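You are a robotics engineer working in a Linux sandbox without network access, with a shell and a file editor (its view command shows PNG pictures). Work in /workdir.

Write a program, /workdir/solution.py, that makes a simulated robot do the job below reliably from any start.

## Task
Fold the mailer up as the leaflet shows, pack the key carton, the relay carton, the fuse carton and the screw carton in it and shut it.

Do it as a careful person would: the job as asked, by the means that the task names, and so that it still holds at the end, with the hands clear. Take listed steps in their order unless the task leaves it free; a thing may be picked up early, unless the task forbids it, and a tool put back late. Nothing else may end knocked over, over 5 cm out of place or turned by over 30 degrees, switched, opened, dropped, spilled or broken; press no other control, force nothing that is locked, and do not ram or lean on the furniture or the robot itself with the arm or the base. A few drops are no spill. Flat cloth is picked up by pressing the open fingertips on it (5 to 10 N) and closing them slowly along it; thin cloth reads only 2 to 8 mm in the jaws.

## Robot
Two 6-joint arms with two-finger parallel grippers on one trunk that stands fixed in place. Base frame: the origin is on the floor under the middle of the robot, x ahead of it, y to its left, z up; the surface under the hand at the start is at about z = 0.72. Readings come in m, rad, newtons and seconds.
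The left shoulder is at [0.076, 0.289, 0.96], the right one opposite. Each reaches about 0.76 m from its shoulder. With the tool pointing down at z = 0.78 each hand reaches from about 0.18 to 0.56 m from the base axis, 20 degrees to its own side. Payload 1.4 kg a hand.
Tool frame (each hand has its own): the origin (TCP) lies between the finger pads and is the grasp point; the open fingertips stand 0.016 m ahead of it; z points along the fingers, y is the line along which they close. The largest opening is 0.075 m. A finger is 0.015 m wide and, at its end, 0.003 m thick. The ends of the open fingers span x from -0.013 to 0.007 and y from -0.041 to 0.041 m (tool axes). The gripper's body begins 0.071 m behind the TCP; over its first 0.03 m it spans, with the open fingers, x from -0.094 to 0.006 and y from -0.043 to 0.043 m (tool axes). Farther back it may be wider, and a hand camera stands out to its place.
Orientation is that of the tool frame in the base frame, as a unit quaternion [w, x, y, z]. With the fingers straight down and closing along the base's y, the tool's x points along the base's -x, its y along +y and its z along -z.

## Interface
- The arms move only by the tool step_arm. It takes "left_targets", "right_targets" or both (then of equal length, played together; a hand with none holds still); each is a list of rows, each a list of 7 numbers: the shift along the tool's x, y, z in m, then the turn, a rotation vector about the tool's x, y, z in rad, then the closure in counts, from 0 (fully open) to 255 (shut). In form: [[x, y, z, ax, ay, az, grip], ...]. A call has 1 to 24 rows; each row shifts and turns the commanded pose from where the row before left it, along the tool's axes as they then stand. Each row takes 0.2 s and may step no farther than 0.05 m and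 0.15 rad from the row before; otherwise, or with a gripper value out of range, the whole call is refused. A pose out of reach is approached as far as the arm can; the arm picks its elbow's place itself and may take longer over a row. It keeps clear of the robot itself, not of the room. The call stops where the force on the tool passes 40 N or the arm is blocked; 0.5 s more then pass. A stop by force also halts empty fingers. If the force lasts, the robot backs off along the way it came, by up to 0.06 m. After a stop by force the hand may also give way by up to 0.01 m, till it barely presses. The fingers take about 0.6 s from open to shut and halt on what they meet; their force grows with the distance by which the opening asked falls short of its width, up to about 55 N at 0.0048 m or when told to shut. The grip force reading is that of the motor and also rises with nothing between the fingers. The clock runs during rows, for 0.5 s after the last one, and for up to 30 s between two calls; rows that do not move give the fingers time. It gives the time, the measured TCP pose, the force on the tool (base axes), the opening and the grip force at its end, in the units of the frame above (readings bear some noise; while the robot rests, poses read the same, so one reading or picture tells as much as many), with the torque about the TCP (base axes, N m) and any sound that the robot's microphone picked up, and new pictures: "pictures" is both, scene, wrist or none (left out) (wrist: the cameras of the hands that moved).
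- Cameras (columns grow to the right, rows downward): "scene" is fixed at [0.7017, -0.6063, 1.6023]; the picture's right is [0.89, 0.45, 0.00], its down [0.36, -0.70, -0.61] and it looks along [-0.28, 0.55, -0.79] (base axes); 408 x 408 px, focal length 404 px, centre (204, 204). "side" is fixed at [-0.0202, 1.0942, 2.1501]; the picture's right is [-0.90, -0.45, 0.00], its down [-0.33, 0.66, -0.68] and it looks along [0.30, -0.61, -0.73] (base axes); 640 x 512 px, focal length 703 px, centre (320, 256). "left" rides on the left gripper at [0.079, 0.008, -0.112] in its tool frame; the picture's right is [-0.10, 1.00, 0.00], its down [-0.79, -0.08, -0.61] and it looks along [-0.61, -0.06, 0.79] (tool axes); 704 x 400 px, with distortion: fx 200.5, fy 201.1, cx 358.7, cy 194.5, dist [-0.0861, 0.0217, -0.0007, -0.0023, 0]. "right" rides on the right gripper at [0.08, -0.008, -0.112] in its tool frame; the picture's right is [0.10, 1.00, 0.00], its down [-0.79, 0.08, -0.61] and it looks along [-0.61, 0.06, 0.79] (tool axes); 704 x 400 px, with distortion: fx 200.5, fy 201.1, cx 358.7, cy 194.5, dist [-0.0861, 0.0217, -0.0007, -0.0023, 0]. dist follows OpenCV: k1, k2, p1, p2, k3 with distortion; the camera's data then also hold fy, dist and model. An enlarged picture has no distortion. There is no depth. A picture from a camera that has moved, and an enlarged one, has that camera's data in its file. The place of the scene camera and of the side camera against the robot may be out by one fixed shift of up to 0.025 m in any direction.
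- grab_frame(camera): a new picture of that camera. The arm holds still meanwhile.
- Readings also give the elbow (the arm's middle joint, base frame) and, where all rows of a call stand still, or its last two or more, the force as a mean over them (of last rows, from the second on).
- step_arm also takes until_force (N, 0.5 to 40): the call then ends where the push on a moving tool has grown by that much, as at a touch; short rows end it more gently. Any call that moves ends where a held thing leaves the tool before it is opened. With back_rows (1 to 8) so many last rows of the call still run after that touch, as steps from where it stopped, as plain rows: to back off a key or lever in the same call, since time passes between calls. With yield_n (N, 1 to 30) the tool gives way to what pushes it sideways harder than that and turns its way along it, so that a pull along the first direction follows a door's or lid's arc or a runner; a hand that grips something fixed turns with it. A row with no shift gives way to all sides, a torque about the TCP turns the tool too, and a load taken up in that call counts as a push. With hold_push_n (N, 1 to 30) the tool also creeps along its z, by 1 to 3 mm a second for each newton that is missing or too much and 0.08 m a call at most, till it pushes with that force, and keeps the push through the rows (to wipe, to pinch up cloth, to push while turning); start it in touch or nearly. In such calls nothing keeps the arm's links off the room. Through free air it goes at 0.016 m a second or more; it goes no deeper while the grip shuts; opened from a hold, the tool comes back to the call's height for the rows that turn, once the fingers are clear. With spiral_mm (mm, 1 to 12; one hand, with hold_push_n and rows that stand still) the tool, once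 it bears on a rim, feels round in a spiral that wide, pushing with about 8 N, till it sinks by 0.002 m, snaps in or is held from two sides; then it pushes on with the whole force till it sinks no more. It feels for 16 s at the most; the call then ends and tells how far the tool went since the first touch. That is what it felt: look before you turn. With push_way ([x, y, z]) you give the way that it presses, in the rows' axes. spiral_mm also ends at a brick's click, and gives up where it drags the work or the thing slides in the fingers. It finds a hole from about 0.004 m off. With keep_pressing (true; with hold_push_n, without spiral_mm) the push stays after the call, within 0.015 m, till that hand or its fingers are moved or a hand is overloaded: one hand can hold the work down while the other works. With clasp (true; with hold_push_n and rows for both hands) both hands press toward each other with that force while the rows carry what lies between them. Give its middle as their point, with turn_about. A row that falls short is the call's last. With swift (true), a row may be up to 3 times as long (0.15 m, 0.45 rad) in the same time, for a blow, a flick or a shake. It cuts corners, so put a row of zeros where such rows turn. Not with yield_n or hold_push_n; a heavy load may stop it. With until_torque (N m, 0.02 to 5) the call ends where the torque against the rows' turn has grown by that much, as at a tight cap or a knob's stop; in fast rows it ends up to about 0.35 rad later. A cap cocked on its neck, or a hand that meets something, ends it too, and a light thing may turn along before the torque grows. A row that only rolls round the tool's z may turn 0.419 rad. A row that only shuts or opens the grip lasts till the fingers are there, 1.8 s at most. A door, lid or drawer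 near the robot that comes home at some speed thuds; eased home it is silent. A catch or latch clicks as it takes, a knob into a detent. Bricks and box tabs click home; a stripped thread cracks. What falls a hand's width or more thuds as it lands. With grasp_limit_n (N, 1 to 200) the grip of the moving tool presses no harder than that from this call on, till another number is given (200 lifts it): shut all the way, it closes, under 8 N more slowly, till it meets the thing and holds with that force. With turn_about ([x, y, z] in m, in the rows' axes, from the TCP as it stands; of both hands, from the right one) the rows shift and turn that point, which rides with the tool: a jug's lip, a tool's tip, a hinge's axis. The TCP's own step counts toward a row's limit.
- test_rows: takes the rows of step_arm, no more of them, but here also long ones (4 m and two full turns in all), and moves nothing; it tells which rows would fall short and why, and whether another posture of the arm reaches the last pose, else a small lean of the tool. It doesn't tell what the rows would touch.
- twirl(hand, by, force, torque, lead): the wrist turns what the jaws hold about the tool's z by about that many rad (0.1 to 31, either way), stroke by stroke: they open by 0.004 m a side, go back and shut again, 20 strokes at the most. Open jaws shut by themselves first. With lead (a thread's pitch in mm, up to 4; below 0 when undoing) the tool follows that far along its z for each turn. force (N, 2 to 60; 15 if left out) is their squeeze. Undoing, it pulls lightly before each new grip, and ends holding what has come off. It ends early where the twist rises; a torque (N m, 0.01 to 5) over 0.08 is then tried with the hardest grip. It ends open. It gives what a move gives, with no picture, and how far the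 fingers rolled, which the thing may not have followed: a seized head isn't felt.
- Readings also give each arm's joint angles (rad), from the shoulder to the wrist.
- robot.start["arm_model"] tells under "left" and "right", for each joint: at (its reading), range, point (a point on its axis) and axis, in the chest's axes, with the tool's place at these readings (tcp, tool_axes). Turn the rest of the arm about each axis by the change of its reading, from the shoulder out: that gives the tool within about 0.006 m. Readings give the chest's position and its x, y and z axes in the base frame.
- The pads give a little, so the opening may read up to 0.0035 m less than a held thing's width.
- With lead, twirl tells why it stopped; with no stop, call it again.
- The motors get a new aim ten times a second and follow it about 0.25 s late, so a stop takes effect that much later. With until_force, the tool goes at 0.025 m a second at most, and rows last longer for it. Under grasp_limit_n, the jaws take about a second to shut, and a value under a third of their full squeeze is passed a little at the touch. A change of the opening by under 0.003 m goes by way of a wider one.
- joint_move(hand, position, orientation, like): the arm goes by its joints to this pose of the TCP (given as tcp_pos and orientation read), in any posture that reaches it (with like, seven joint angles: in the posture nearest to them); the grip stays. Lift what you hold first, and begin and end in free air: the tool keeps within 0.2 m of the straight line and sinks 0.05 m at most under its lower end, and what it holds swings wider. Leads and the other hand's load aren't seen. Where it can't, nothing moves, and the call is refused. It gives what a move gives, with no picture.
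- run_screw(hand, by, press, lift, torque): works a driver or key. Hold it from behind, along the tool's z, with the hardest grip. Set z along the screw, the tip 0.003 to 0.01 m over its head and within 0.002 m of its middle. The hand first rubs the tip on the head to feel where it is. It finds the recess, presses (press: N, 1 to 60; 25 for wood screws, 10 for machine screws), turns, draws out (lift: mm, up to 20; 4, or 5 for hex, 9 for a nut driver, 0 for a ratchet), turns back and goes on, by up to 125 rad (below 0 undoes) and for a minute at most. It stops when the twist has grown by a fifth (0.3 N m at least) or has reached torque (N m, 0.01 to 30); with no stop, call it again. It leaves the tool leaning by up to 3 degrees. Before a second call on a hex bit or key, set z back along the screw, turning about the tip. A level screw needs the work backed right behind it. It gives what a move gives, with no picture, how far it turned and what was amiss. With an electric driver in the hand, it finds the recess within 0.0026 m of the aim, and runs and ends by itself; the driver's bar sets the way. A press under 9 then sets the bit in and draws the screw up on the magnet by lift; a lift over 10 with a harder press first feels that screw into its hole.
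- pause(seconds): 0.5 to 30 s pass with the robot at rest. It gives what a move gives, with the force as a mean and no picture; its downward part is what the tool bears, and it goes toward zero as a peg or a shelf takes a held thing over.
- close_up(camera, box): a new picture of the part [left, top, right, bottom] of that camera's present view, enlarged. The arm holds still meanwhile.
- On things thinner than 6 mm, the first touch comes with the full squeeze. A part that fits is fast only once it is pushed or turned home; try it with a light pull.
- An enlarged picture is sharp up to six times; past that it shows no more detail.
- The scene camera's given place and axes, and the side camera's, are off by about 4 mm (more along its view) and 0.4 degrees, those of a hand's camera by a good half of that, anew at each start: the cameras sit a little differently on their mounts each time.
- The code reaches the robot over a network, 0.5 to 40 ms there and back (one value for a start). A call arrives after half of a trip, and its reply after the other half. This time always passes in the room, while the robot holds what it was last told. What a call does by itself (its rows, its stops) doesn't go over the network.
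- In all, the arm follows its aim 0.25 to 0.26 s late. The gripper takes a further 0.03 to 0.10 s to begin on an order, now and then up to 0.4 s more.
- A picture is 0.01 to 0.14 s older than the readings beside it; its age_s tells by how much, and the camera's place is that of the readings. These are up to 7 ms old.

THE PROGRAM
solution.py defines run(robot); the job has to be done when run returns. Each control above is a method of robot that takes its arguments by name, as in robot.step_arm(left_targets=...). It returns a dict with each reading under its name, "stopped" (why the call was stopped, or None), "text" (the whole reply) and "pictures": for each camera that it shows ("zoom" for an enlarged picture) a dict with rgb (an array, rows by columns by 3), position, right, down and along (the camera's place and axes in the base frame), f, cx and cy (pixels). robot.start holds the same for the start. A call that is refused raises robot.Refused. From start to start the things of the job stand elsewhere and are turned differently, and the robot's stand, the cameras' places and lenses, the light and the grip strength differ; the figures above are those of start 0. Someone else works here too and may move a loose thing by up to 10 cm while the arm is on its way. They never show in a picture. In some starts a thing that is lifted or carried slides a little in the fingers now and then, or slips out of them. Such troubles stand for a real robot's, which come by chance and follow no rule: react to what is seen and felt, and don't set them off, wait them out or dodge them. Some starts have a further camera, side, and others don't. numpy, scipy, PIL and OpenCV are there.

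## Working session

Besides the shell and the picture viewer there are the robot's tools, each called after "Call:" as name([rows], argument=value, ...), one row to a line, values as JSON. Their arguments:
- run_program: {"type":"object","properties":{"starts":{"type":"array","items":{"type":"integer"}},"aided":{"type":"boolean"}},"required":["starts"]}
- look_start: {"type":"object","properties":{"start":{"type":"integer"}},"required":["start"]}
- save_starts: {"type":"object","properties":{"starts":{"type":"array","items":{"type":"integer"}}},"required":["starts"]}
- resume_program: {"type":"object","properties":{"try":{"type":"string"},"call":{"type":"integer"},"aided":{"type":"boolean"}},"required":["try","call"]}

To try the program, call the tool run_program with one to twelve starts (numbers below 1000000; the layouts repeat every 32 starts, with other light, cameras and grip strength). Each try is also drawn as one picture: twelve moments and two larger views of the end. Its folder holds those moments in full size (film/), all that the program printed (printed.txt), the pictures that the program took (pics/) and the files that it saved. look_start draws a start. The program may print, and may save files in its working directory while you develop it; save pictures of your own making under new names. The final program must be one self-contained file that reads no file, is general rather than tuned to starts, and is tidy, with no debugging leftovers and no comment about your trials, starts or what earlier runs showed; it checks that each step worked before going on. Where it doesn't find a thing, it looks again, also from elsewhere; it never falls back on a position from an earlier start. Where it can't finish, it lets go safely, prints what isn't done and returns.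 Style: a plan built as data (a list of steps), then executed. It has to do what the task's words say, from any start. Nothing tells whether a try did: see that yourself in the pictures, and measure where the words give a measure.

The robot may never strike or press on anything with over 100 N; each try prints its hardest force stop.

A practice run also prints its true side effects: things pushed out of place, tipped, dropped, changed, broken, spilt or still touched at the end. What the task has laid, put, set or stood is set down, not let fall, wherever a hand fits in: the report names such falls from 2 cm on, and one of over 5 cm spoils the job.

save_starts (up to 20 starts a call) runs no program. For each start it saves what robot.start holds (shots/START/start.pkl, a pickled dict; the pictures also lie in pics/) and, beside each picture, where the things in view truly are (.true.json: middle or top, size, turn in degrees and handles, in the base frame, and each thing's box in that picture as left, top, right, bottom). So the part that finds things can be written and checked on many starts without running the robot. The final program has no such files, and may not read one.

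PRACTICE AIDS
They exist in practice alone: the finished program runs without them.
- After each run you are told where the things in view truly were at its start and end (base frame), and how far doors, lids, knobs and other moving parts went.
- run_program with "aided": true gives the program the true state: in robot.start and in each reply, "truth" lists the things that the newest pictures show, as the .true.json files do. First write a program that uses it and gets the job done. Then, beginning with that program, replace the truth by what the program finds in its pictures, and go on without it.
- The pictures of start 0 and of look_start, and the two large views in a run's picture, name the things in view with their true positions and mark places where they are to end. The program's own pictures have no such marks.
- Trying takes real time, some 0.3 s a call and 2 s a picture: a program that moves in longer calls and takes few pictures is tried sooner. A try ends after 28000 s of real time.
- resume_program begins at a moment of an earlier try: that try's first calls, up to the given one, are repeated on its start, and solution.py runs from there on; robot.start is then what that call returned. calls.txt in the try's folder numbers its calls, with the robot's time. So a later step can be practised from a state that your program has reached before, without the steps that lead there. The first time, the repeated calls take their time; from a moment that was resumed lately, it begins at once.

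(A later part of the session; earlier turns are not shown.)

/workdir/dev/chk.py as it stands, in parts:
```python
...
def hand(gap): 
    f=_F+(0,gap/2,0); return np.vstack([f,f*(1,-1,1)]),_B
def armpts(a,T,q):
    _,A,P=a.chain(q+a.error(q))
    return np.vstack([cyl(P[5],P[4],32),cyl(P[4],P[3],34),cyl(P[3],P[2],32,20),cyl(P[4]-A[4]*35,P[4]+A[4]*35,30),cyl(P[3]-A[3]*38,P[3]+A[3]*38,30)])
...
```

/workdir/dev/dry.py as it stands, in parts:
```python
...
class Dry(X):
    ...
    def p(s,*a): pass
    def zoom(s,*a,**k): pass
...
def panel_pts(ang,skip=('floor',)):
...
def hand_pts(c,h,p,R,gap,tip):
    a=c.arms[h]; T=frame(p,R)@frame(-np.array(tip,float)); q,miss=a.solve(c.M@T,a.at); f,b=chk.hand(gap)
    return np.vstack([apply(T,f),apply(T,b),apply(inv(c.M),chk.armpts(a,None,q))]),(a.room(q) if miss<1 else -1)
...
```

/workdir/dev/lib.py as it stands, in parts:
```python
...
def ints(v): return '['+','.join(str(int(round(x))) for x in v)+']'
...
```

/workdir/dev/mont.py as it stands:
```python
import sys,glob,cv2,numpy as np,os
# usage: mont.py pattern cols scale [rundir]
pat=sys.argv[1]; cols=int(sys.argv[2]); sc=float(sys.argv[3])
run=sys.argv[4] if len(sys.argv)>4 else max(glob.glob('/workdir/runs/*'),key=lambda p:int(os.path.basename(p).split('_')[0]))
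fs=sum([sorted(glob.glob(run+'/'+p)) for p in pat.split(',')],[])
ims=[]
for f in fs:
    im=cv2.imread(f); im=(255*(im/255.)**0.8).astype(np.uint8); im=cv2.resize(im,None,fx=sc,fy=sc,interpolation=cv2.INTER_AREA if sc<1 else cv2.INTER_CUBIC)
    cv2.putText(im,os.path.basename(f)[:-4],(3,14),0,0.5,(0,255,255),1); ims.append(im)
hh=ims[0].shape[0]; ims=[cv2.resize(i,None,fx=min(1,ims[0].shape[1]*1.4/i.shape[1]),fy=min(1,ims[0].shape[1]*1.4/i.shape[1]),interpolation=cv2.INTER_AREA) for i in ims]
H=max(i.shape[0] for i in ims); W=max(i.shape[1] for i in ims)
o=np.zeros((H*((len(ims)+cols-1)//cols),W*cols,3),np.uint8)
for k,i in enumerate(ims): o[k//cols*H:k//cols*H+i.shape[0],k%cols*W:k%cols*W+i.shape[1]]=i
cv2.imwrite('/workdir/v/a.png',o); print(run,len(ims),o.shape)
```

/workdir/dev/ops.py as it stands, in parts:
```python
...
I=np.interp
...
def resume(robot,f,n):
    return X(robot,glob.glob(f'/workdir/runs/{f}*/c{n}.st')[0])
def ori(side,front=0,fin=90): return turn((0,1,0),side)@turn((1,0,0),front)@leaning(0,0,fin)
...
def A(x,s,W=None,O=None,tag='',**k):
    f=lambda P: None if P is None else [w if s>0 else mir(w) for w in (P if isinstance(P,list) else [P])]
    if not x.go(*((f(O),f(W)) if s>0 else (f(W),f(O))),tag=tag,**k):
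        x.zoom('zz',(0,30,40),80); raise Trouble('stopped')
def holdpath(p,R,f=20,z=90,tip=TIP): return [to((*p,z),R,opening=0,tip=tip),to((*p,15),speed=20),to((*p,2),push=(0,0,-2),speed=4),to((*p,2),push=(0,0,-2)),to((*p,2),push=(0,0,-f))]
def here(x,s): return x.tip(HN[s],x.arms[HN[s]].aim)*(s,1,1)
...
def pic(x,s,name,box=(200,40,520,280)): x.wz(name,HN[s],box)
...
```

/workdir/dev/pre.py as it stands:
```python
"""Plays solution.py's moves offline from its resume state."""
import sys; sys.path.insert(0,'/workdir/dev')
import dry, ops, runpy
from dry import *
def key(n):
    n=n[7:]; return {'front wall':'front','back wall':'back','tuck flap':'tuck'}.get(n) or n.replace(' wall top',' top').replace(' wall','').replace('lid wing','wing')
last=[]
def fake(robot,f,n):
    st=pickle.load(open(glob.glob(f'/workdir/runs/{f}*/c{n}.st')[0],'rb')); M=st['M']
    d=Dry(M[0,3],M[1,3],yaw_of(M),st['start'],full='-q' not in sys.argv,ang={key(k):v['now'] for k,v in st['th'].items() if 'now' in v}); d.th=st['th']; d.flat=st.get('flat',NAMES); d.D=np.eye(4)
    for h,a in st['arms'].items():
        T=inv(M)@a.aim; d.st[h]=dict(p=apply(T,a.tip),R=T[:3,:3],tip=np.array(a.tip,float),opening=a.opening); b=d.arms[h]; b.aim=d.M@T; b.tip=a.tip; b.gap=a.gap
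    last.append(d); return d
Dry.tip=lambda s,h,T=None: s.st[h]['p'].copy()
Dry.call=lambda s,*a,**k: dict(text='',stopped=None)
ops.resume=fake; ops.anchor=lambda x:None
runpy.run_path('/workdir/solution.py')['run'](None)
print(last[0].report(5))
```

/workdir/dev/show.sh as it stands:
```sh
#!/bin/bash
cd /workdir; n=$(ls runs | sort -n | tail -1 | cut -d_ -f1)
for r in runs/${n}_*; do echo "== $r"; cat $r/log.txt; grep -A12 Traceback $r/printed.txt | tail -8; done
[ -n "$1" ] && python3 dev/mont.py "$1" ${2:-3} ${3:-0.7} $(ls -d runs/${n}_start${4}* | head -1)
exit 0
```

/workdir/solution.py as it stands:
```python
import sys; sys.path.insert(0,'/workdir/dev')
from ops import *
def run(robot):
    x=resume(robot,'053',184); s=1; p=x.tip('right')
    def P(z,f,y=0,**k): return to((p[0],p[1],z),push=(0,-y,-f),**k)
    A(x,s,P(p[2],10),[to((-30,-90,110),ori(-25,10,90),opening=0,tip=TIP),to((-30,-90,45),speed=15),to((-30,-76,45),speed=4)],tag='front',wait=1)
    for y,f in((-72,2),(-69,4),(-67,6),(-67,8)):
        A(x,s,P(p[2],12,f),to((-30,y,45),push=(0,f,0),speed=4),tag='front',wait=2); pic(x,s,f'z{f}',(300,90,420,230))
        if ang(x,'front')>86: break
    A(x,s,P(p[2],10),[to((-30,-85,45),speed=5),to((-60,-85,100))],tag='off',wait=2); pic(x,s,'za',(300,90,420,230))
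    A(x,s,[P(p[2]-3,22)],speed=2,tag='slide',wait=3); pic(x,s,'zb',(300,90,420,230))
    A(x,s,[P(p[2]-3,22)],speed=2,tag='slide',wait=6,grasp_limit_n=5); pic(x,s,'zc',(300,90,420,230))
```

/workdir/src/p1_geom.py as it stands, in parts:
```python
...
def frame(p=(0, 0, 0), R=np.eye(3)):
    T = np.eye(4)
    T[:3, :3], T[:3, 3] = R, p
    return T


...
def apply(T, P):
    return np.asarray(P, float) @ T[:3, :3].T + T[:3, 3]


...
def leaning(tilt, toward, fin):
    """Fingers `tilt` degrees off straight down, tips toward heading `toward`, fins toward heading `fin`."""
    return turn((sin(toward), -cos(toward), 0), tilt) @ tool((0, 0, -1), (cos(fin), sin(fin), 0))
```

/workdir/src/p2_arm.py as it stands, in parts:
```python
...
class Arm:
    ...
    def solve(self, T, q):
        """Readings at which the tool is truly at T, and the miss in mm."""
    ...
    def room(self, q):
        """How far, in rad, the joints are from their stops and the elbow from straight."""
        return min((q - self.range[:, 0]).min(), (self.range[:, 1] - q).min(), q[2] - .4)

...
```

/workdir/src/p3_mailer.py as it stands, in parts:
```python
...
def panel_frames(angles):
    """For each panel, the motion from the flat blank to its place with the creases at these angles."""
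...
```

```bash
cd /workdir; for r in 021_start28 022_start28 025_start28 026_start28 043_start28 043_start4; do echo "== $r"; grep -v '^#' runs/${r}/log.txt | cut -c1-110; done; sed -n '3,$p' runs/026_start28/solution.py | cut -c1-200; grep -o 'front wall turns[^;]*' runs/0{21,43}_start28/*.txt | head
```

```text
== 021_start28
arc t=65.0 R[61,-90,45] e[1,-3,0] F[2,-5,-2] 
    z04 F=63 M[-3,0,1],1,0
to90 t=67.1 R[60,-59,52] e[0,0,1] F[1,-5,1] 
    z10a F=91 M[-3,0,1],1,0
back t=69.7 R[62,-116,19] e[2,-2,-1] F[1,0,0] 
    z10b F=44 M[-3,0,1],1,0
to120 t=73.8 R[57,-38,45] e[-3,-1,-1] F[0,-5,2] 
    z11a F=118 M[-3,0,1],1,0
back t=76.2 R[61,-101,37] e[1,-1,1] F[-1,1,0] 
    z11b F=59 M[-3,0,1],1,0
to145 t=79.9 R[57,-24,35] e[-3,-2,4] F[0,-5,7] 
    z12a F=138 lfe=-6 rfe=-6 M[-3,0,1],1,0
back t=82.5 R[61,-77,49] e[1,-1,0] F[-1,0,0] 
    z12b F=74 lfe=-1 rfe=-1 M[-3,0,1],1,0
to170 t=85.8 R[59,-16,29] e[-1,-4,18] F[0,-4,18] 
    z13a F=147 lfe=-27 rfe=-27 M[-3,0,1],1,0
back t=88.3 R[62,-59,49] e[2,-5,-1] F[-1,0,-2] 
    z13b F=95 lfe=-12 rfe=-12 M[-3,0,1],1,0
    z2 F=93 lfe=-12 rfe=-12 M[-3,1,1],1,0
SAVED s4 call 62
== 022_start28
away t=120.4 R[61,-101,92] e[1,-1,2] F[0,0,0] 
    z00 F=80 lfe=-12 rfe=-12 M[-3,1,1],1,0
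pre t=122.6 R[138,-89,29] e[0,-2,-1] F[0,-1,1] 
    z01 F=80 lfe=-12 rfe=-12 M[-2,1,1],1,0
90 t=125.5 R[133,-45,36] e[27,-19,-4] F[10,-6,10] 
    z02 F=94 lfe=-12 rfe=36 M[-3,1,1],1,0
150 t=127.5 R[133,-45,38] e[67,-4,0] F[17,-2,14] 
    z03 F=94 lfe=-12 rfe=37 M[-3,1,1],1,0
back t=129.0 R[131,-41,38] e[11,-11,-2] F[2,0,3] 
    z04 F=93 lfe=-12 rfe=43 rwt=1 M[-3,1,1],1,0
150 t=130.7 R[82,-39,38] e[16,2,0] F[4,1,3] 
pinch t=133.0 R[62,-63,35] e[2,3,2] F[-1,1,-5] gap7.8 
    z05 F=79 lfe=-12 rfe=172 rwt=1 M[-3,1,2],1,0
 t=134.6 R[62,-63,35] e[2,3,2] F[1,0,-1] 
lift t=136.5 R[80,-75,94] e[0,0,1] F[0,0,-1] 
    z06 F=70 lfe=-12 rfe=91 M[-3,1,1],1,0
over t=137.6 R[61,-31,99] e[1,-1,-1] F[0,-1,0] 
rev0 t=141.9 R[143,-69,33] e[1,-8,-1] F[1,2,0] 
    z07 F=70 lfe=-12 rfe=-4 M[-3,1,1],1,0
back t=143.5 R[103,-25,40] e[1,1,-1] F[-1,-1,0] 
    z08 F=70 lfe=-12 rfe=29 M[-3,1,1],1,0
rev-100 t=147.8 R[101,-75,33] e[3,33,8] F[2,3,2] 
    z09 F=66 lfe=-12 rfe=-9 M[-3,0,1],1,0
back t=150.0 R[128,-37,38] e[-1,-1,0] F[0,0,1] 
    z10 F=67 lfe=-12 rfe=16 M[-3,0,1],1,0
SAVED s5 call 87
== 025_start28
pre t=74.4 R[136,97,20] e[4,1,1] F[0,-2,1] 
    z0 lbe=-1 rbe=-1 rlw=21 M[-4,0,1],1,0
50 t=76.5 R[128,45,40] e[-1,-4,-1] F[1,2,-1] 
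    z1 lbe=-1 rbe=52 rlw=21 M[-4,0,1],1,0
110 t=78.5 R[94,48,51] e[2,-2,1] F[1,3,-2] 
    z2 B=53 rbe=97 rlw=21 M[-4,0,1],1,0
155 t=80.2 R[74,69,39] e[6,0,-1] F[2,-3,1] 
    z3 B=43 lid=-22 rbe=141 rlw=21 M[-4,0,1],1,0
back t=83.7 R[143,18,88] e[3,-2,-2] F[0,1,0] 
    z4 B=45 lbe=-1 rbe=72 M[-4,0,1],1,0
SAVED s4 call 60
pre t=85.7 R[166,-1,41] e[5,-1,1] F[0,-1,0] 
low t=87.8 R[166,-3,2] e[5,-3,0] F[0,-1,4] 
press t=89.7 R[168,-1,1] e[7,-1,-1] F[-1,0,21] 
pinch t=95.4 R[167,0,0] e[6,0,-2] F[-1,1,22] gap68.4 
roll t=98.9 R[164,-1,1] e[3,-1,-1] F[1,0,19] gap62.6 
roll t=101.8 R[162,-1,-1] e[1,-1,-3] F[-1,-1,20] gap62.0 
    z5a lbe=-1 rbe=82 riw=26 rwt=6 M[-4,0,1],1,0
open t=103.6 R[168,0,4] e[7,0,1] F[1,0,9] 
up t=104.9 R[167,1,50] e[6,1,0] F[0,2,-1] 
    z5b B=45 lbe=-1 rbe=72 riw=6 M[-4,0,1],1,0
SAVED s5 call 70
edge t=109.5 R[240,1,1] e[12,1,1] F[4,1,3] 
    z6 B=45 lbe=-1 riw=6 M[-4,0,1],1,0
35 t=112.0 R[204,-3,66] e[2,-3,0] F[3,1,0] 
    z7 B=45 lbe=-1 rbe=72 riw=21 row=18 rwt=11 M[-4,0,1],1,0
92 t=114.9 R[107,-3,117] e[3,-3,-1] F[2,2,0] 
    z8 B=45 lbe=-1 rbe=80 riw=17 row=77 rwt=9 M[-4,0,1],1,0
55 t=116.9 R[67,-4,94] e[7,-4,-3] F[4,-2,1] 
    z9 B=46 lbe=-1 rbe=110 riw=15 row=104 rwt=7 M[-4,0,1],1,0
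90 t=119.4 R[51,0,80] e[2,0,13] F[1,-1,14]  | the left forearm leant on something, up to 6 N
    za B=45 lbe=-1 rbe=130 riw=20 row=114 rwt=13 M[-4,0,1],1,0
135 t=121.5 R[56,2,73] e[-3,2,41] F[1,-5,32] 
    zb B=44 lbe=-1 rbe=130 riw=18 row=114 rwt=14 M[-4,0,1],1,0
SAVED s6 call 82
shut t=124.1 R[98,-3,22] e[-2,-3,0] F[0,0,0] 
    zc lbe=-1 rbe=111 riw=11 row=106 rwt=4 M[-4,0,1],1,0
 t=125.4 R[112,-3,22] e[12,-3,0] F[1,1,1] 
 t=127.3 R[109,-2,109] e[9,-2,-1] F[1,0,-1] 
    zd B=40 lbe=-1 rbe=92 riw=10 row=91 rwt=2 M[-4,0,1],1,0
    ze B=40 lbe=-1 rbe=92 riw=10 row=91 rwt=2 M[-4,0,1],1,0
SAVED s7 call 88
== 026_start28
away t=121.2 R[60,-100,91] e[0,0,1] F[-1,1,-1] 
now 79.7
goal 65 peak 67.2 rest 67.9 F [3.4 0.1 1.5] F=68 lfe=-12 rfe=-12 M[-2,0,1],1,0
goal 50 peak 64.1 rest 67.5 F [ 2.9 -0.3  2.5] F=68 lfe=-12 rfe=-12 M[-2,0,1],1,0
goal 30 peak 55.5 rest 64.4 F [4.  0.4 6.4] F=64 lfe=-10 rfe=-10 M[-2,-1,1],1,0
goal 80 peak 93.5 rest 79.8 F [-0.4  0.2  0. ] F=80 lfe=-10 rfe=-10 M[-2,-1,1],1,0
goal 100 peak 109.7 rest 79.8 F [-2.6 -0.8 -0.5] F=80 lfe=-10 rfe=-10 M[-2,-1,1],1,0
goal 120 peak 125.1 rest 79.8 F [-3.4  0.3  1.1] F=80 lfe=-10 rfe=-10 M[-2,-1,1],1,0
goal 138 peak 138.9 rest 79.7 F [-4.   0.9  2.6] F=80 lfe=-12 rfe=-12 M[-2,0,1],1,0
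goal 45 peak 59.7 rest 67.5 F [ 3.9 -0.2  2.9] F=68 lfe=-12 rfe=-12 M[-2,-1,1],1,0
goal 138 peak 138.4 rest 79.8 F [-3.4  0.3  2.4] F=80 lfe=-12 rfe=-12 M[-2,-1,1],1,0
goal 138 peak 138.6 rest 79.8 F [-3.2  0.5  2.4] F=80 lfe=-12 rfe=-12 M[-2,-1,1],1,0
== 043_start28
cal 0.62 [1,-3] -0.7 off[22,0,-19,-31,23,-78] g[-4,-11,-6,-7,-1,4] off[-11,-4,-16,4,15,63] g[-9,-1,5,-3,12,2]
    a0 F=2 M[-4,-1,1],1,0
    a1 F=5 M[-4,-1,1],1,0
    a2 F=5 M[-4,-1,1],1,0
    b0 F=5 lbe=-3 lfe=1 low=2 lid=8 rlw=20 M[2,-14,4],-5,1
    b1 B=31 F=5 lbe=-2 lfe=1 low=1 rlw=13 M[2,-14,1],-5,0
    cb0 F=5 lbe=-2 lfe=1 low=1 rbe=-3 rlw=13 M[-3,-1,1],1,0
    cb1 B=23 F=5 lbe=-2 lfe=1 low=1 rbe=162 rlw=13 M[-3,-1,1],1,0
    cb2 F=5 lbe=-2 lfe=1 low=1 rbe=84 M[-3,-1,1],1,0
    cf0 B=24 F=5 lbe=-2 lfe=1 low=1 M[-3,-1,1],1,0
    cf1 B=24 F=5 lbe=-2 lfe=1 low=1 M[-3,-1,1],1,0
    cf2 B=24 F=5 lbe=-2 lfe=1 low=1 rbe=84 M[-3,-1,1],1,0
    db0 B=16 F=5 lbe=-1 low=1 rbe=84 M[-3,-1,1],1,0
    db1 B=17 F=5 lbe=163 low=1 rbe=84 M[-3,-1,1],1,0
    db2 B=23 F=5 lbe=84 low=1 rbe=84 M[-3,-1,1],1,0
    df0 B=23 F=5 lfe=1 low=1 rbe=84 M[-3,-1,1],1,0
    df1 B=23 F=5 lbe=84 lfe=1 low=1 rbe=84 M[-3,-1,1],1,0
    df2 B=23 F=5 lbe=84 lfe=1 low=1 rbe=84 M[-3,-1,1],1,0
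    e0 lbe=84 lfe=1 low=1 rbe=84 M[-3,-1,2],1,0
    e1 lbe=84 lfe=1 rbe=84 riw=8 rwt=1 M[-2,0,2],1,0
== 043_start4
cal 0.68 [-2,17] 3.5 off[-46,21,-35,101,24,8] g[-11,-13,2,-1,-4,1] off[42,-28,3,-66,-14,-8] g[-4,6,7,2,2,1]
    zz  M[17,1,2],-3,0
def run(robot):
    x=resume(robot,'021_start28/s4.st'); R=leaning(20,180,180)
    x.go(R=[to((60,-100,49)),to((60,-100,90)),to((60,-100,90),R,opening=0,tip=TIP)],tag='away')
    def F():
        x.call('close_up',camera='scene',box=[150,150,330,330]); 
        if 'mailer front wall' not in x.new: x.call('close_up',camera='right',box=[100,0,600,400])
        return x.new.get('mailer front wall',{}).get('now',np.nan)
    now=F(); x.p('now',now)
    def P(a,s,f=0,r=50): return to(on('front',(60,-61.5-r,1.4-s*6),front=a),push=np.array([0,sin(a),cos(a)])*f*s)
    for goal in (65,50,30,80,100,120,138,45,138,138):
        s=1 if goal>now else -1; a0=now-s*18
        x.move(x.M,{'right':[P(now,s,0,85),P(a0,s,0,75),P(a0,s)]+[P(a,s,min(4,abs(a-now)/6)) for a in np.linspace(now,goal,5)]},speed=12,wait=2)
        f=x.arms['right'].force.copy(); pk=F(); end=now+(pk-now)*.3-s*25
        x.move(x.M,{'right':[P(a,s) for a in np.linspace(goal,end,4)]+[P(end,s,0,85)]},speed=12)
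        now=F(); x.p('goal',goal,'peak',pk,'rest',now,'F',f,x.angles())
```

```bash
cd /workdir; cat > solution.py <<'E'
import sys; sys.path.insert(0,'/workdir/dev')
from ops import *
def run(robot):
    x=resume(robot,'051',21); s=1; x.p(here(x,1),here(x,-1))
    A(x,s,[to((60,-134,60),leaning(12,90,180),tip=(1,37.5,16),opening=75),to((60,-134,40))],holdpath((-65,25),leaning(32,15,90)),tag='hold',wait=2)
    A(x,s,to((60,-130,4),speed=8),tag='low')
    def arc(a,f=3.5,rad=0):
        P=np.array([-63*cos(a)+2,63*sin(a)-12]) if a<=90 else np.array([-50*cos(a)-1.4*sin(a),1.4+50*sin(a)-1.4*cos(a)]); g=I(a,(105,140),(75,0))
        return to((60,-61.5+P[0],P[1]),push=(0,f*sin(a)+rad*cos(a),f*cos(a)-rad*sin(a)),opening=g,tip=(1,g/2,16))|dict(ang=dict(front=max(a,15)))
    A(x,s,[arc(15,0,5),arc(25,3,4),arc(35,3,3),arc(45,3.5,2),arc(55),arc(65)],speed=5,tag='65')
    A(x,s,[arc(a,I(a,(90,140),(4,7))) for a in(80,90,105,120,130,140)],speed=8,tag='140',wait=2); pic(x,s,'z0')
    for a,f in((148,14),(155,22),(162,30)):
        A(x,s,arc(a,f),speed=4,tag=str(f),wait=3); x.zoom(f'z{f}',(100,-55,10),25)
    A(x,s,[arc(a,0) for a in(150,135,120,100,80)]+[to((60,-105,49)),to((60,-105,110))],speed=12,tag='back'); pic(x,s,'zz')
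E
python3 dev/pre.py | cut -c1-150 | awk 'NR%3==1'; cat runs/051_start28/log.txt | cut -c1-120 | head -24
```

```text
65.0 | L room 1.15 | R room 0.59 f:F=0 | hands=54
65.3 | L room 1.15 | R room 0.66 f:F=0 | hands=50
140.0 | L room 1.15 | R room 0.79 f:F=-1 | hands=52
back.4 | L room 1.15 | R room 0.79 f:F=-1 | hands=52
cal 0.76 [0,-3] -0.7 off[22,-2,-15,-32,22,-79] g[-3,-8,-8,-7,0,3] off[-9,-5,-13,5,16,65] g[-9,-3,4,0,11,2]
#13 to L[-189,-20,131] e[1,0,1] F[-1,-2,0] R[39,-50,100] e[-1,0,0] F[0,1,0] 
#14 over R[40,-50,33] e[0,-2,-2] F[2,0,2] 
    fix  209 at tip [-4.8 -1.1  0.9] [ 0.1  0.7 -0.1]  M[-3,0,1],1,0
#16 press R[41,-51,1] e[1,-2,-1] F[0,-6,23] 
#17 pinch R[41,-49,1] e[1,0,-1] F[1,-6,21] gap69.4 
#18 roll R[42,-51,1] e[2,-3,-1] F[0,-8,21] gap69.4 
#19 roll R[44,-50,0] e[4,-1,-2] F[1,-8,20] gap66.3 
#20 open R[42,-53,3] e[2,-5,0] F[0,-1,9] 
#21 up R[40,-48,60] e[0,0,0] F[-1,0,-1] 
#22 to L[-128,-1,129] e[2,-1,-1] F[-1,-2,0] R[120,119,109] e[0,-1,-1] F[0,-1,0] 
#23 over R[74,195,35] e[-1,-2,0] F[0,-2,0] 
    fix  136 at tip [ 0.8  2.  -0.3] [ 0.3  0.  -0. ]  M[-3,0,2],1,0
#25 press R[69,194,2] e[-6,-3,0] F[4,-1,21] 
    meas  124 [[150.8, 197.7, 3.1], [75.6, 197.3, 5.3]]  M[-3,-2,3],1,0
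#27 pinch R[68,192,1] e[-7,-5,-1] F[2,0,19] gap70.2 
    meas  124 [[146.8, 198.3, 2.9], [76.6, 197.4, 5.1]]  M[-3,-2,3],1,0
#29 roll R[68,192,1] e[-6,-5,-1] F[7,-1,22] gap68.3 
#30 roll R[66,193,1] e[-9,-4,-1] F[6,-1,19] gap65.3 
#31 open R[74,192,3] e[0,-5,0] F[0,-1,10] 
#32 up R[75,195,57] e[1,-2,-3] F[0,2,-1] 
#34 hold L[-27,-14,4] e[-2,-2,2] F[0,-2,24] R[166,189,49] e[1,-1,-1] F[-2,-1,0] 
#35 down R[161,187,1] e[1,-3,-2] F[0,-1,1] 
#36 in R[106,189,2] e[9,-1,-1] F[4,2,0] 
```

Call:
resume_program(try="051_start28", call=21, aided=true)

```text
start 28: the program ran to its end; ended at 61 s after 13 calls; force stops 0; side effects: kit box is still touched; picture: runs/057_start28/film.png
truly, at the start (base frame, m): mailer middle [0.373, -0.12, 0.721], turned -91.0 degrees; key carton middle [0.305, 0.154, 0.728], turned -101.0 degrees; mailer inside top [0.377, -0.12, 0.723], turned -91.0 degrees; relay carton middle [0.5, 0.094, 0.73], turned -6.0 degrees; fuse carton middle [0.466, -0.332, 0.728], turned -17.0 degrees; screw carton middle [0.334, -0.416, 0.728], turned -169.0 degrees; mailer left front ear middle [0.283, 0.009, 0.721], turned to -0.0 degrees (shut 90.0, open 0.0); mailer left outer wall middle [0.375, 0.015, 0.721], turned to 0.0 degrees (shut 90.0, open 0.0); mailer left wall top middle [0.376, 0.05, 0.721], turned to 0.0 degrees (shut 90.0, open 0.0); mailer right front ear middle [0.28, -0.246, 0.721], turned to -0.0 degrees (shut 90.0, open 0.0); mailer front wall middle [0.28, -0.119, 0.721], turned to 0.0 degrees (shut 90.0, open 0.0); mailer right outer wall middle [0.371, -0.255, 0.721], turned to 0.0 degrees (shut 90.0, open 0.0); mailer left inner wall middle [0.376, 0.084, 0.721], turned to 0.0 degrees (shut 90.0,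 open 0.0); mailer right wall top middle [0.371, -0.29, 0.721], turned to 0.0 degrees (shut 90.0, open 0.0); mailer right inner wall middle [0.37, -0.324, 0.721], turned to 0.0 degrees (shut 90.0, open 0.0); mailer right back ear middle [0.463, -0.249, 0.721], turned to 0.0 degrees (shut 90.0, open 0.0)
truly, at the end (base frame, m): mailer middle [0.377, -0.121, 0.721], turned -89.0 degrees; key carton middle [0.305, 0.154, 0.728], turned -101.0 degrees; mailer inside top [0.381, -0.121, 0.723], turned -89.0 degrees; relay carton middle [0.5, 0.094, 0.73], turned -6.0 degrees; fuse carton middle [0.466, -0.332, 0.728], turned -17.0 degrees; screw carton middle [0.334, -0.416, 0.728], turned -169.0 degrees; mailer left outer wall middle [0.375, 0.014, 0.721], turned to 0.0 degrees (shut 90.0, open 0.0); mailer left back ear middle [0.466, 0.008, 0.722], turned to 0.1 degrees (shut 90.0, open 0.0); mailer left wall top middle [0.374, 0.049, 0.722], turned to -0.0 degrees (shut 90.0, open 0.0); mailer left front ear middle [0.296, -0.002, 0.752], turned to -40.6 degrees (shut 90.0, open 0.0); mailer back wall middle [0.47, -0.12, 0.722], turned to 0.0 degrees (shut 90.0, open 0.0); mailer front wall middle [0.316, -0.122, 0.753], turned to 92.1 degrees (shut 90.0, open 0.0); mailer right front ear middle [0.3, -0.243, 0.752], turned to -40.6 degrees (shut 90.0, open 0.0); mailer left inner wall middle [0.373, 0.083, 0.722], turned to -0.0 degrees (shut 90.0, open 0.0); mailer left lid wing middle [0.56, -0.003, 0.722], turned to 0.0 degrees (shut 90.0, open 0.0); mailer right outer wall middle [0.379, -0.256, 0.722], turned to 0.0 degrees (shut 90.0, open 0.0)
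truly, parts that move: mailer left front ear turns from 90 (shut) to 0 (open) degrees: -0 at the start, -78.8 to -0 on the way, -40.6 at the end; mailer left outer wall turns from 90 (shut) to 0 (open) degrees: 0 at the start, 0 to 0 on the way, 0 at the end; mailer left wall top turns from 90 (shut) to 0 (open) degrees: 0 at the start, 0 to 0 on the way, -0 at the end; mailer right front ear turns from 90 (shut) to 0 (open) degrees: -0 at the start, -78.8 to -0 on the way, -40.6 at the end; mailer front wall turns from 90 (shut) to 0 (open) degrees: 0 at the start, 0 to 162.1 on the way, 92.1 at the end; mailer right outer wall turns from 90 (shut) to 0 (open) degrees: 0 at the start, 0 to 0 on the way, 0 at the end; mailer left inner wall turns from 90 (shut) to 0 (open) degrees: 0 at the start, 0 to 0 on the way, -0 at the end; mailer right wall top turns from 90 (shut) to 0 (open) degrees: 0 at the start, 0 to 0 on the way, -0 at the end
```

```bash
cd /workdir; dev/show.sh 'z*.png' 3 .9
```

```text
== runs/057_start28
[ 40.  -48.5  60. ] [186.41 -19.1  126.25]
#22 hold L[-70,23,0] e[-5,-2,-2] F[-1,-1,24] R[62,-137,38] e[2,-3,-2] F[1,-1,1] 
#23 low R[64,-135,2] e[4,-5,-2] F[0,0,1] 
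#24 65 R[58,-83,45] e[-2,3,0] F[1,-3,-2] 
#25 140 R[57,-7,42] e[-3,17,8] F[1,-2,7] 
    z0 F=140 lfe=-10 rfe=-10 M[4,5,0],3,0
#27 14 R[58,-1,35] e[-2,19,6] F[0,-6,11] 
    z14 F=148 lfe=-31 rfe=-31 M[4,5,0],3,0
#29 22 R[58,4,23] e[-2,21,-1] F[1,-5,11] 
    z22 F=160 lfe=-74 rfe=-74 M[4,5,0],3,0
#31 30 R[56,7,21] e[-4,21,3] F[1,-8,27] 
    z30 F=162 lfe=-79 rfe=-79 M[4,5,0],3,0
#33 back R[61,-106,110] e[1,-1,0] F[1,0,-1] 
    zz F=92 lfe=-41 rfe=-41 M[4,5,0],3,0
runs/057_start28 5 (734, 1902, 3)
```

View /workdir/v/a.png

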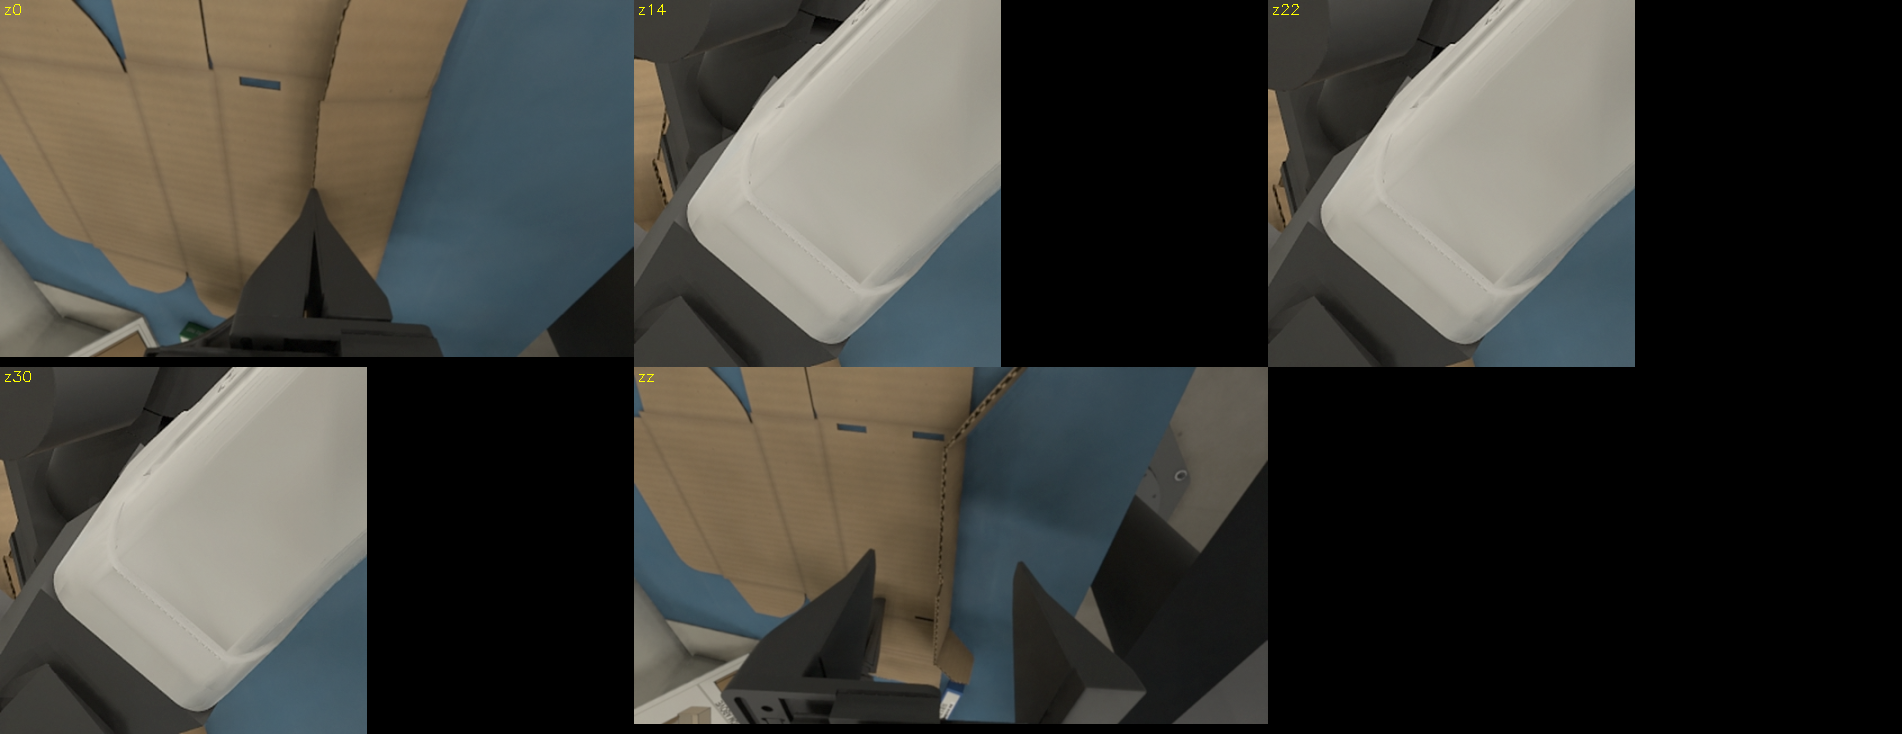

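```bash
cd /workdir; cat > dev/opt.py <<'E'
"""Finds smooth hand orientations along a list of contacts."""
import sys; sys.path.insert(0,'/workdir/dev')
from dry import *
def thin(P,st):
    _,i=np.unique(np.round(P/st),axis=0,return_index=True); return P[i]
def pts_of(ang,only=None,skip=()):
    out=[]
    for n,T in panel_frames(ang).items():
        if n in skip or (only and n not in only): continue
        if n not in dryPP: panel_pts({},skip=())
        out.append(apply(T,dryPP[n]))
    return np.vstack(out)
import dry; dryPP=dry._PP
def inside(n,Q):
    O=np.array(PANELS[n][3],float); A,B=O,np.roll(O,-1,0); e=B-A
    return ((((A[:,1]>Q[...,1,None])!=(B[:,1]>Q[...,1,None]))&(Q[...,0,None]<A[:,0]+(Q[...,1,None]-A[:,1])*e[:,0]/(e[:,1]+1e-12))).sum(-1)%2)==1
def plan(way,h='right',other=None,Ms=((380,-40,-90),(405,20,-90)),side=range(-20,61,10),front=range(-20,51,10),fin=range(-30,211,15),smooth=.012,extra=None,body=18):
    """way: dicts with ang, and panel+at(+face) or p; gap, tip, cost(contact point)"""
    cs=[chk.C(*m) for m in Ms]; G=np.array([(a,b,c) for a in side for b in front for c in fin],float); Rs_=np.array([ori(*g) for g in G])
    ot=None if other is None else cKDTree(hand_pts(cs[0],'left' if h=='right' else 'right',*other)[0])
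    nodes=[]
    for w in way:
        gap=w.get('gap',0); tip=np.array(w.get('tip',TIP),float); f,b=chk.hand(gap); f=thin(f,3.5)-tip; b=thin(b,14)-tip
        F,B=np.einsum('oij,pj->opi',Rs_,f),np.einsum('oij,pj->opi',Rs_,b); cost=np.zeros(len(G)); off=np.zeros(len(G)); cp=np.zeros((len(G),2))
        if 'panel' in w:
            n=w['panel']; T=panel_frames(w['ang'])[n]; face=w.get('face',-1); Q=F@T[:3,:3]+(*w['at'],0)
            ins=np.zeros(Q.shape[:2],bool)
            for m in [n]+list(w.get('also',())): ins|=inside(m,Q)
            depth=np.where(ins,-face*Q[...,2],-99); k=depth.argmax(1); off=depth.max(1); cp=Q[np.arange(len(G)),k,:2]
            P=apply(T,np.c_[np.tile(w['at'],(len(G),1)),1.4+face*(1.4+off)])
            if 'cost' in w: cost+=w['cost'](cp,off)
        else: P=np.tile(np.array(w['p'],float),(len(G),1))
        skip=[w.get('panel')]+list(w.get('also',()))+list(w.get('skip',()))
        rest=cKDTree(pts_of(w['ang'],skip=skip)); allp=cKDTree(pts_of(w['ang']))
        far=np.linalg.norm(f,axis=1)>w.get('near',14); ff=(F[:,far][:,::3]+P[:,None]); bb=B+P[:,None]
        df=rest.query(ff,distance_upper_bound=12)[0].min(1).clip(0,12); db=allp.query(bb,distance_upper_bound=30)[0].min(1).clip(0,30)
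        db=np.minimum(db,bb[...,2].min(1)); df=np.minimum(df,ff[...,2].min(1)+3)
        cost+=2*np.maximum(0,9-df)+np.maximum(0,body-db)+30*(db<6)+20*(df<3.5)
        if extra: cost+=extra(G,w)
        ok=np.argsort(cost)[:w.get('keep',260)]; info={}
        for i in ok:
            T=frame(P[i],Rs_[i])@frame(-tip); rooms=[]; plat=99; da=30; dh=99
            for j,c in enumerate(cs):
                a=c.arms[h]; q,miss=a.solve(c.M@T,a.at); rooms.append(a.room(q) if miss<1 else -.3); cam=apply(c.M@T,(86,0,-117))
                if cam[2]<900: plat=min(plat,cam[0]-200)
                W=apply(c.M,bb[i]); plat=min(plat,np.hypot(np.maximum(W[:,0]-160,0),np.maximum(W[:,2]-850,0)).min()-12)
                if j==0:
                    l=apply(inv(c.M),chk.armpts(a,None,q))[::3]; da=min(30,allp.query(l,distance_upper_bound=30)[0].min(),l[:,2].min())
                    if ot is not None: dh=min(99,ot.query(np.vstack([l,bb[i]]),distance_upper_bound=60)[0].min())
            r=min(rooms); cost[i]+=60*max(0,.3-r)+100*(r<.05)+max(0,12-plat)*1.5+50*(plat<0)+max(0,body-da)+.5*max(0,50-dh)+30*(dh<25)
            info[i]=f'df{df[i]:.0f} db{db[i]:.0f} da{da:.0f} dh{dh:.0f} room{r:.2f} plat{plat:.0f} off{off[i]:.1f} at{ints(cp[i])} p{ints(P[i])}'
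        nodes.append((ok,cost[ok],info,off))
    acc=nodes[0][1]; back=[]
    for (i0,_,_,_),(i1,c1,_,_) in zip(nodes,nodes[1:]):
        d=np.degrees(np.arccos(np.clip((np.einsum('aij,bij->ab',Rs_[i0],Rs_[i1])-1)/2,-1,1))); tot=acc[:,None]+smooth*d**2
        back.append(tot.argmin(0)); acc=tot.min(0)+c1
    k=acc.argmin(); path=[k]
    for b in back[::-1]: path.append(b[path[-1]])
    for w,(ok,c,info,off),k in zip(way,nodes,path[::-1]): print(w.get('tag',''),ints(G[ok[k]]),f'c{c[k]:.0f}',info[ok[k]])
    print('total',round(acc.min()))
def S(**k):
    a={}
    for n,v in k.items():
        n=n.replace('_',' ')
        if n in PANELS: a[n]=v
        else: a.update({f'{h} {n}':v for h in HANDS})
    return a
E
cat > dev/t11.py <<'E'
from opt import *
t=time.time()
print('back over')
def W(th,r,X):
    e=I(th,(135,148,162),(0,-31,-79)); lid=I(th,(150,162),(0,-10))
    return dict(tag=th,ang=S(front=I(th,(150,162),(90,75)),front_ear=-41,back=th,back_ear=e,lid=lid,right_wing=12),panel='lid' if r>63 else 'back',also=['back','lid']+['right wing']*(th<70),at=(X,61.5+r),cost=lambda cp,off:.3*np.linalg.norm(cp-(X,61.5+r),axis=1))
plan([W(35,140,80),W(55,140,80),W(75,140,78),W(95,135,75),W(110,110,72),W(122,85,70),W(135,58,65),W(148,56,65),W(162,56,65)],Ms=((360,-100,-90),(380,-60,-90)),other=((-178,-15,2),ori(-25,0),0,TIP),side=range(0,61,10),front=range(-40,31,10),fin=range(0,196,15))
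print(time.time()-t)
E
cd dev; python3 t11.py
```

```text
back over
35 [50,10,75] c24 df12 db7 da30 dh99 room0.31 plat99 off56.8 at[113,229] p[80,210,34]
55 [50,10,90] c13 df12 db16 da30 dh99 room0.67 plat99 off38.6 at[105,232] p[80,175,93]
75 [40,0,90] c30 df4 db9 da30 dh99 room0.50 plat99 off15.6 at[92,238] p[78,114,132]
95 [30,-10,105] c3 df8 db20 da30 dh99 room0.31 plat99 off5.8 at[74,199] p[75,57,137]
110 [30,0,105] c1 df9 db27 da30 dh99 room0.79 plat99 off5.5 at[71,174] p[72,30,107]
122 [30,0,105] c1 df12 db30 da30 dh99 room0.92 plat99 off5.0 at[74,147] p[70,22,77]
135 [30,0,105] c1 df12 db26 da30 dh99 room1.01 plat99 off4.7 at[69,121] p[65,25,47]
148 [30,0,105] c1 df12 db30 da30 dh99 room1.02 plat95 off4.2 at[69,120] p[65,17,36]
162 [20,0,105] c2 df11 db18 da30 dh99 room1.04 plat87 off2.8 at[69,121] p[65,10,23]
total 89
32.44784498214722
```

```bash
cd /workdir; cat > dev/t11.py <<'E'
from opt import *
Ms=((385,-40,-90),(405,50,-90)); hold=((-140,-12,2),ori(-20,10,120),0,TIP)
def cost(sy):
    def f(cp,off):
        r,h=cp[:,0]-100,sy*cp[:,1]-61.5; return 12*np.maximum(h/np.maximum(r,1)-.45,0)+.25*np.maximum(off-6,0)+.2*np.maximum(44-r,0)
    return f
if sys.argv[1]=='b':
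  print('back ear')
  plan([dict(tag=e,ang=S(front=84,front_ear=-41,back=86,left_back_ear=-41,right_back_ear=e,wing=3),panel='right back ear',at=(147,61.5+19),cost=cost(1),skip=['right outer','floor'],keep=350) for e in(-45,-15,15,45,75,105,135,168)],Ms=Ms,other=hold,side=range(-20,61,10),front=range(-20,51,10),fin=range(-15,211,15),smooth=.008)
else:
  print('front ear')
  plan([dict(tag=e,ang=S(front=84,left_front_ear=-41,back=84,left_back_ear=-41,right_back_ear=86,right_front_ear=e,wing=3),panel='right front ear',at=(147,-61.5-19),cost=cost(-1),skip=['right outer','floor'],keep=350) for e in(-45,-15,15,45,75,105,135,168)],Ms=Ms,other=hold,side=range(-20,61,10),front=range(-30,41,10),fin=range(-15,211,15),smooth=.008)
E
cd dev; export OMP_NUM_THREADS=1; python3 t11.py b > /tmp/b & python3 t11.py f > /tmp/f; wait; cat /tmp/b /tmp/f
```

```text
back ear
-45 [40,0,75] c5 df12 db19 da30 dh99 room0.58 plat99 off20.9 at[156,94] p[117,112,17]
-15 [40,0,75] c1 df12 db30 da30 dh99 room0.80 plat99 off10.3 at[156,86] p[142,86,19]
15 [40,0,75] c0 df12 db23 da30 dh99 room0.84 plat99 off5.5 at[150,79] p[147,57,21]
45 [40,10,75] c0 df12 db23 da30 dh99 room0.84 plat99 off6.0 at[148,82] p[138,35,22]
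75 [40,20,60] c0 df12 db30 da30 dh99 room0.77 plat80 off5.5 at[149,83] p[119,19,23]
105 [40,30,45] c0 df12 db24 da30 dh99 room0.55 plat70 off4.5 at[150,84] p[94,16,24]
135 [40,40,45] c0 df12 db21 da30 dh99 room0.38 plat67 off2.7 at[152,83] p[70,27,23]
168 [30,40,30] c7 df12 db14 da30 dh99 room0.26 plat99 off3.1 at[141,82] p[55,49,21]
total 21
front ear
-45 [0,20,195] c0 df12 db30 da30 dh99 room0.46 plat15 off6.2 at[147,-82] p[128,-102,16]
-15 [10,20,195] c2 df12 db30 da30 dh99 room0.34 plat34 off6.3 at[151,-93] p[143,-83,18]
15 [30,10,210] c1 df12 db30 da30 dh99 room0.36 plat54 off5.4 at[156,-91] p[147,-58,21]
45 [40,10,210] c1 df12 db30 da30 dh99 room0.31 plat78 off3.7 at[143,-85] p[137,-34,23]
75 [50,10,210] c1 df12 db21 da30 dh99 room0.35 plat93 off4.2 at[146,-86] p[118,-20,25]
105 [50,10,210] c1 df11 db21 da30 dh99 room0.47 plat96 off4.4 at[143,-83] p[93,-17,25]
135 [40,0,180] c5 df12 db28 da30 dh99 room0.83 plat99 off6.9 at[147,-101] p[73,-25,24]
168 [30,-10,180] c3 df9 db30 da22 dh99 room0.93 plat99 off4.3 at[154,-100] p[55,-48,22]
total 31
```

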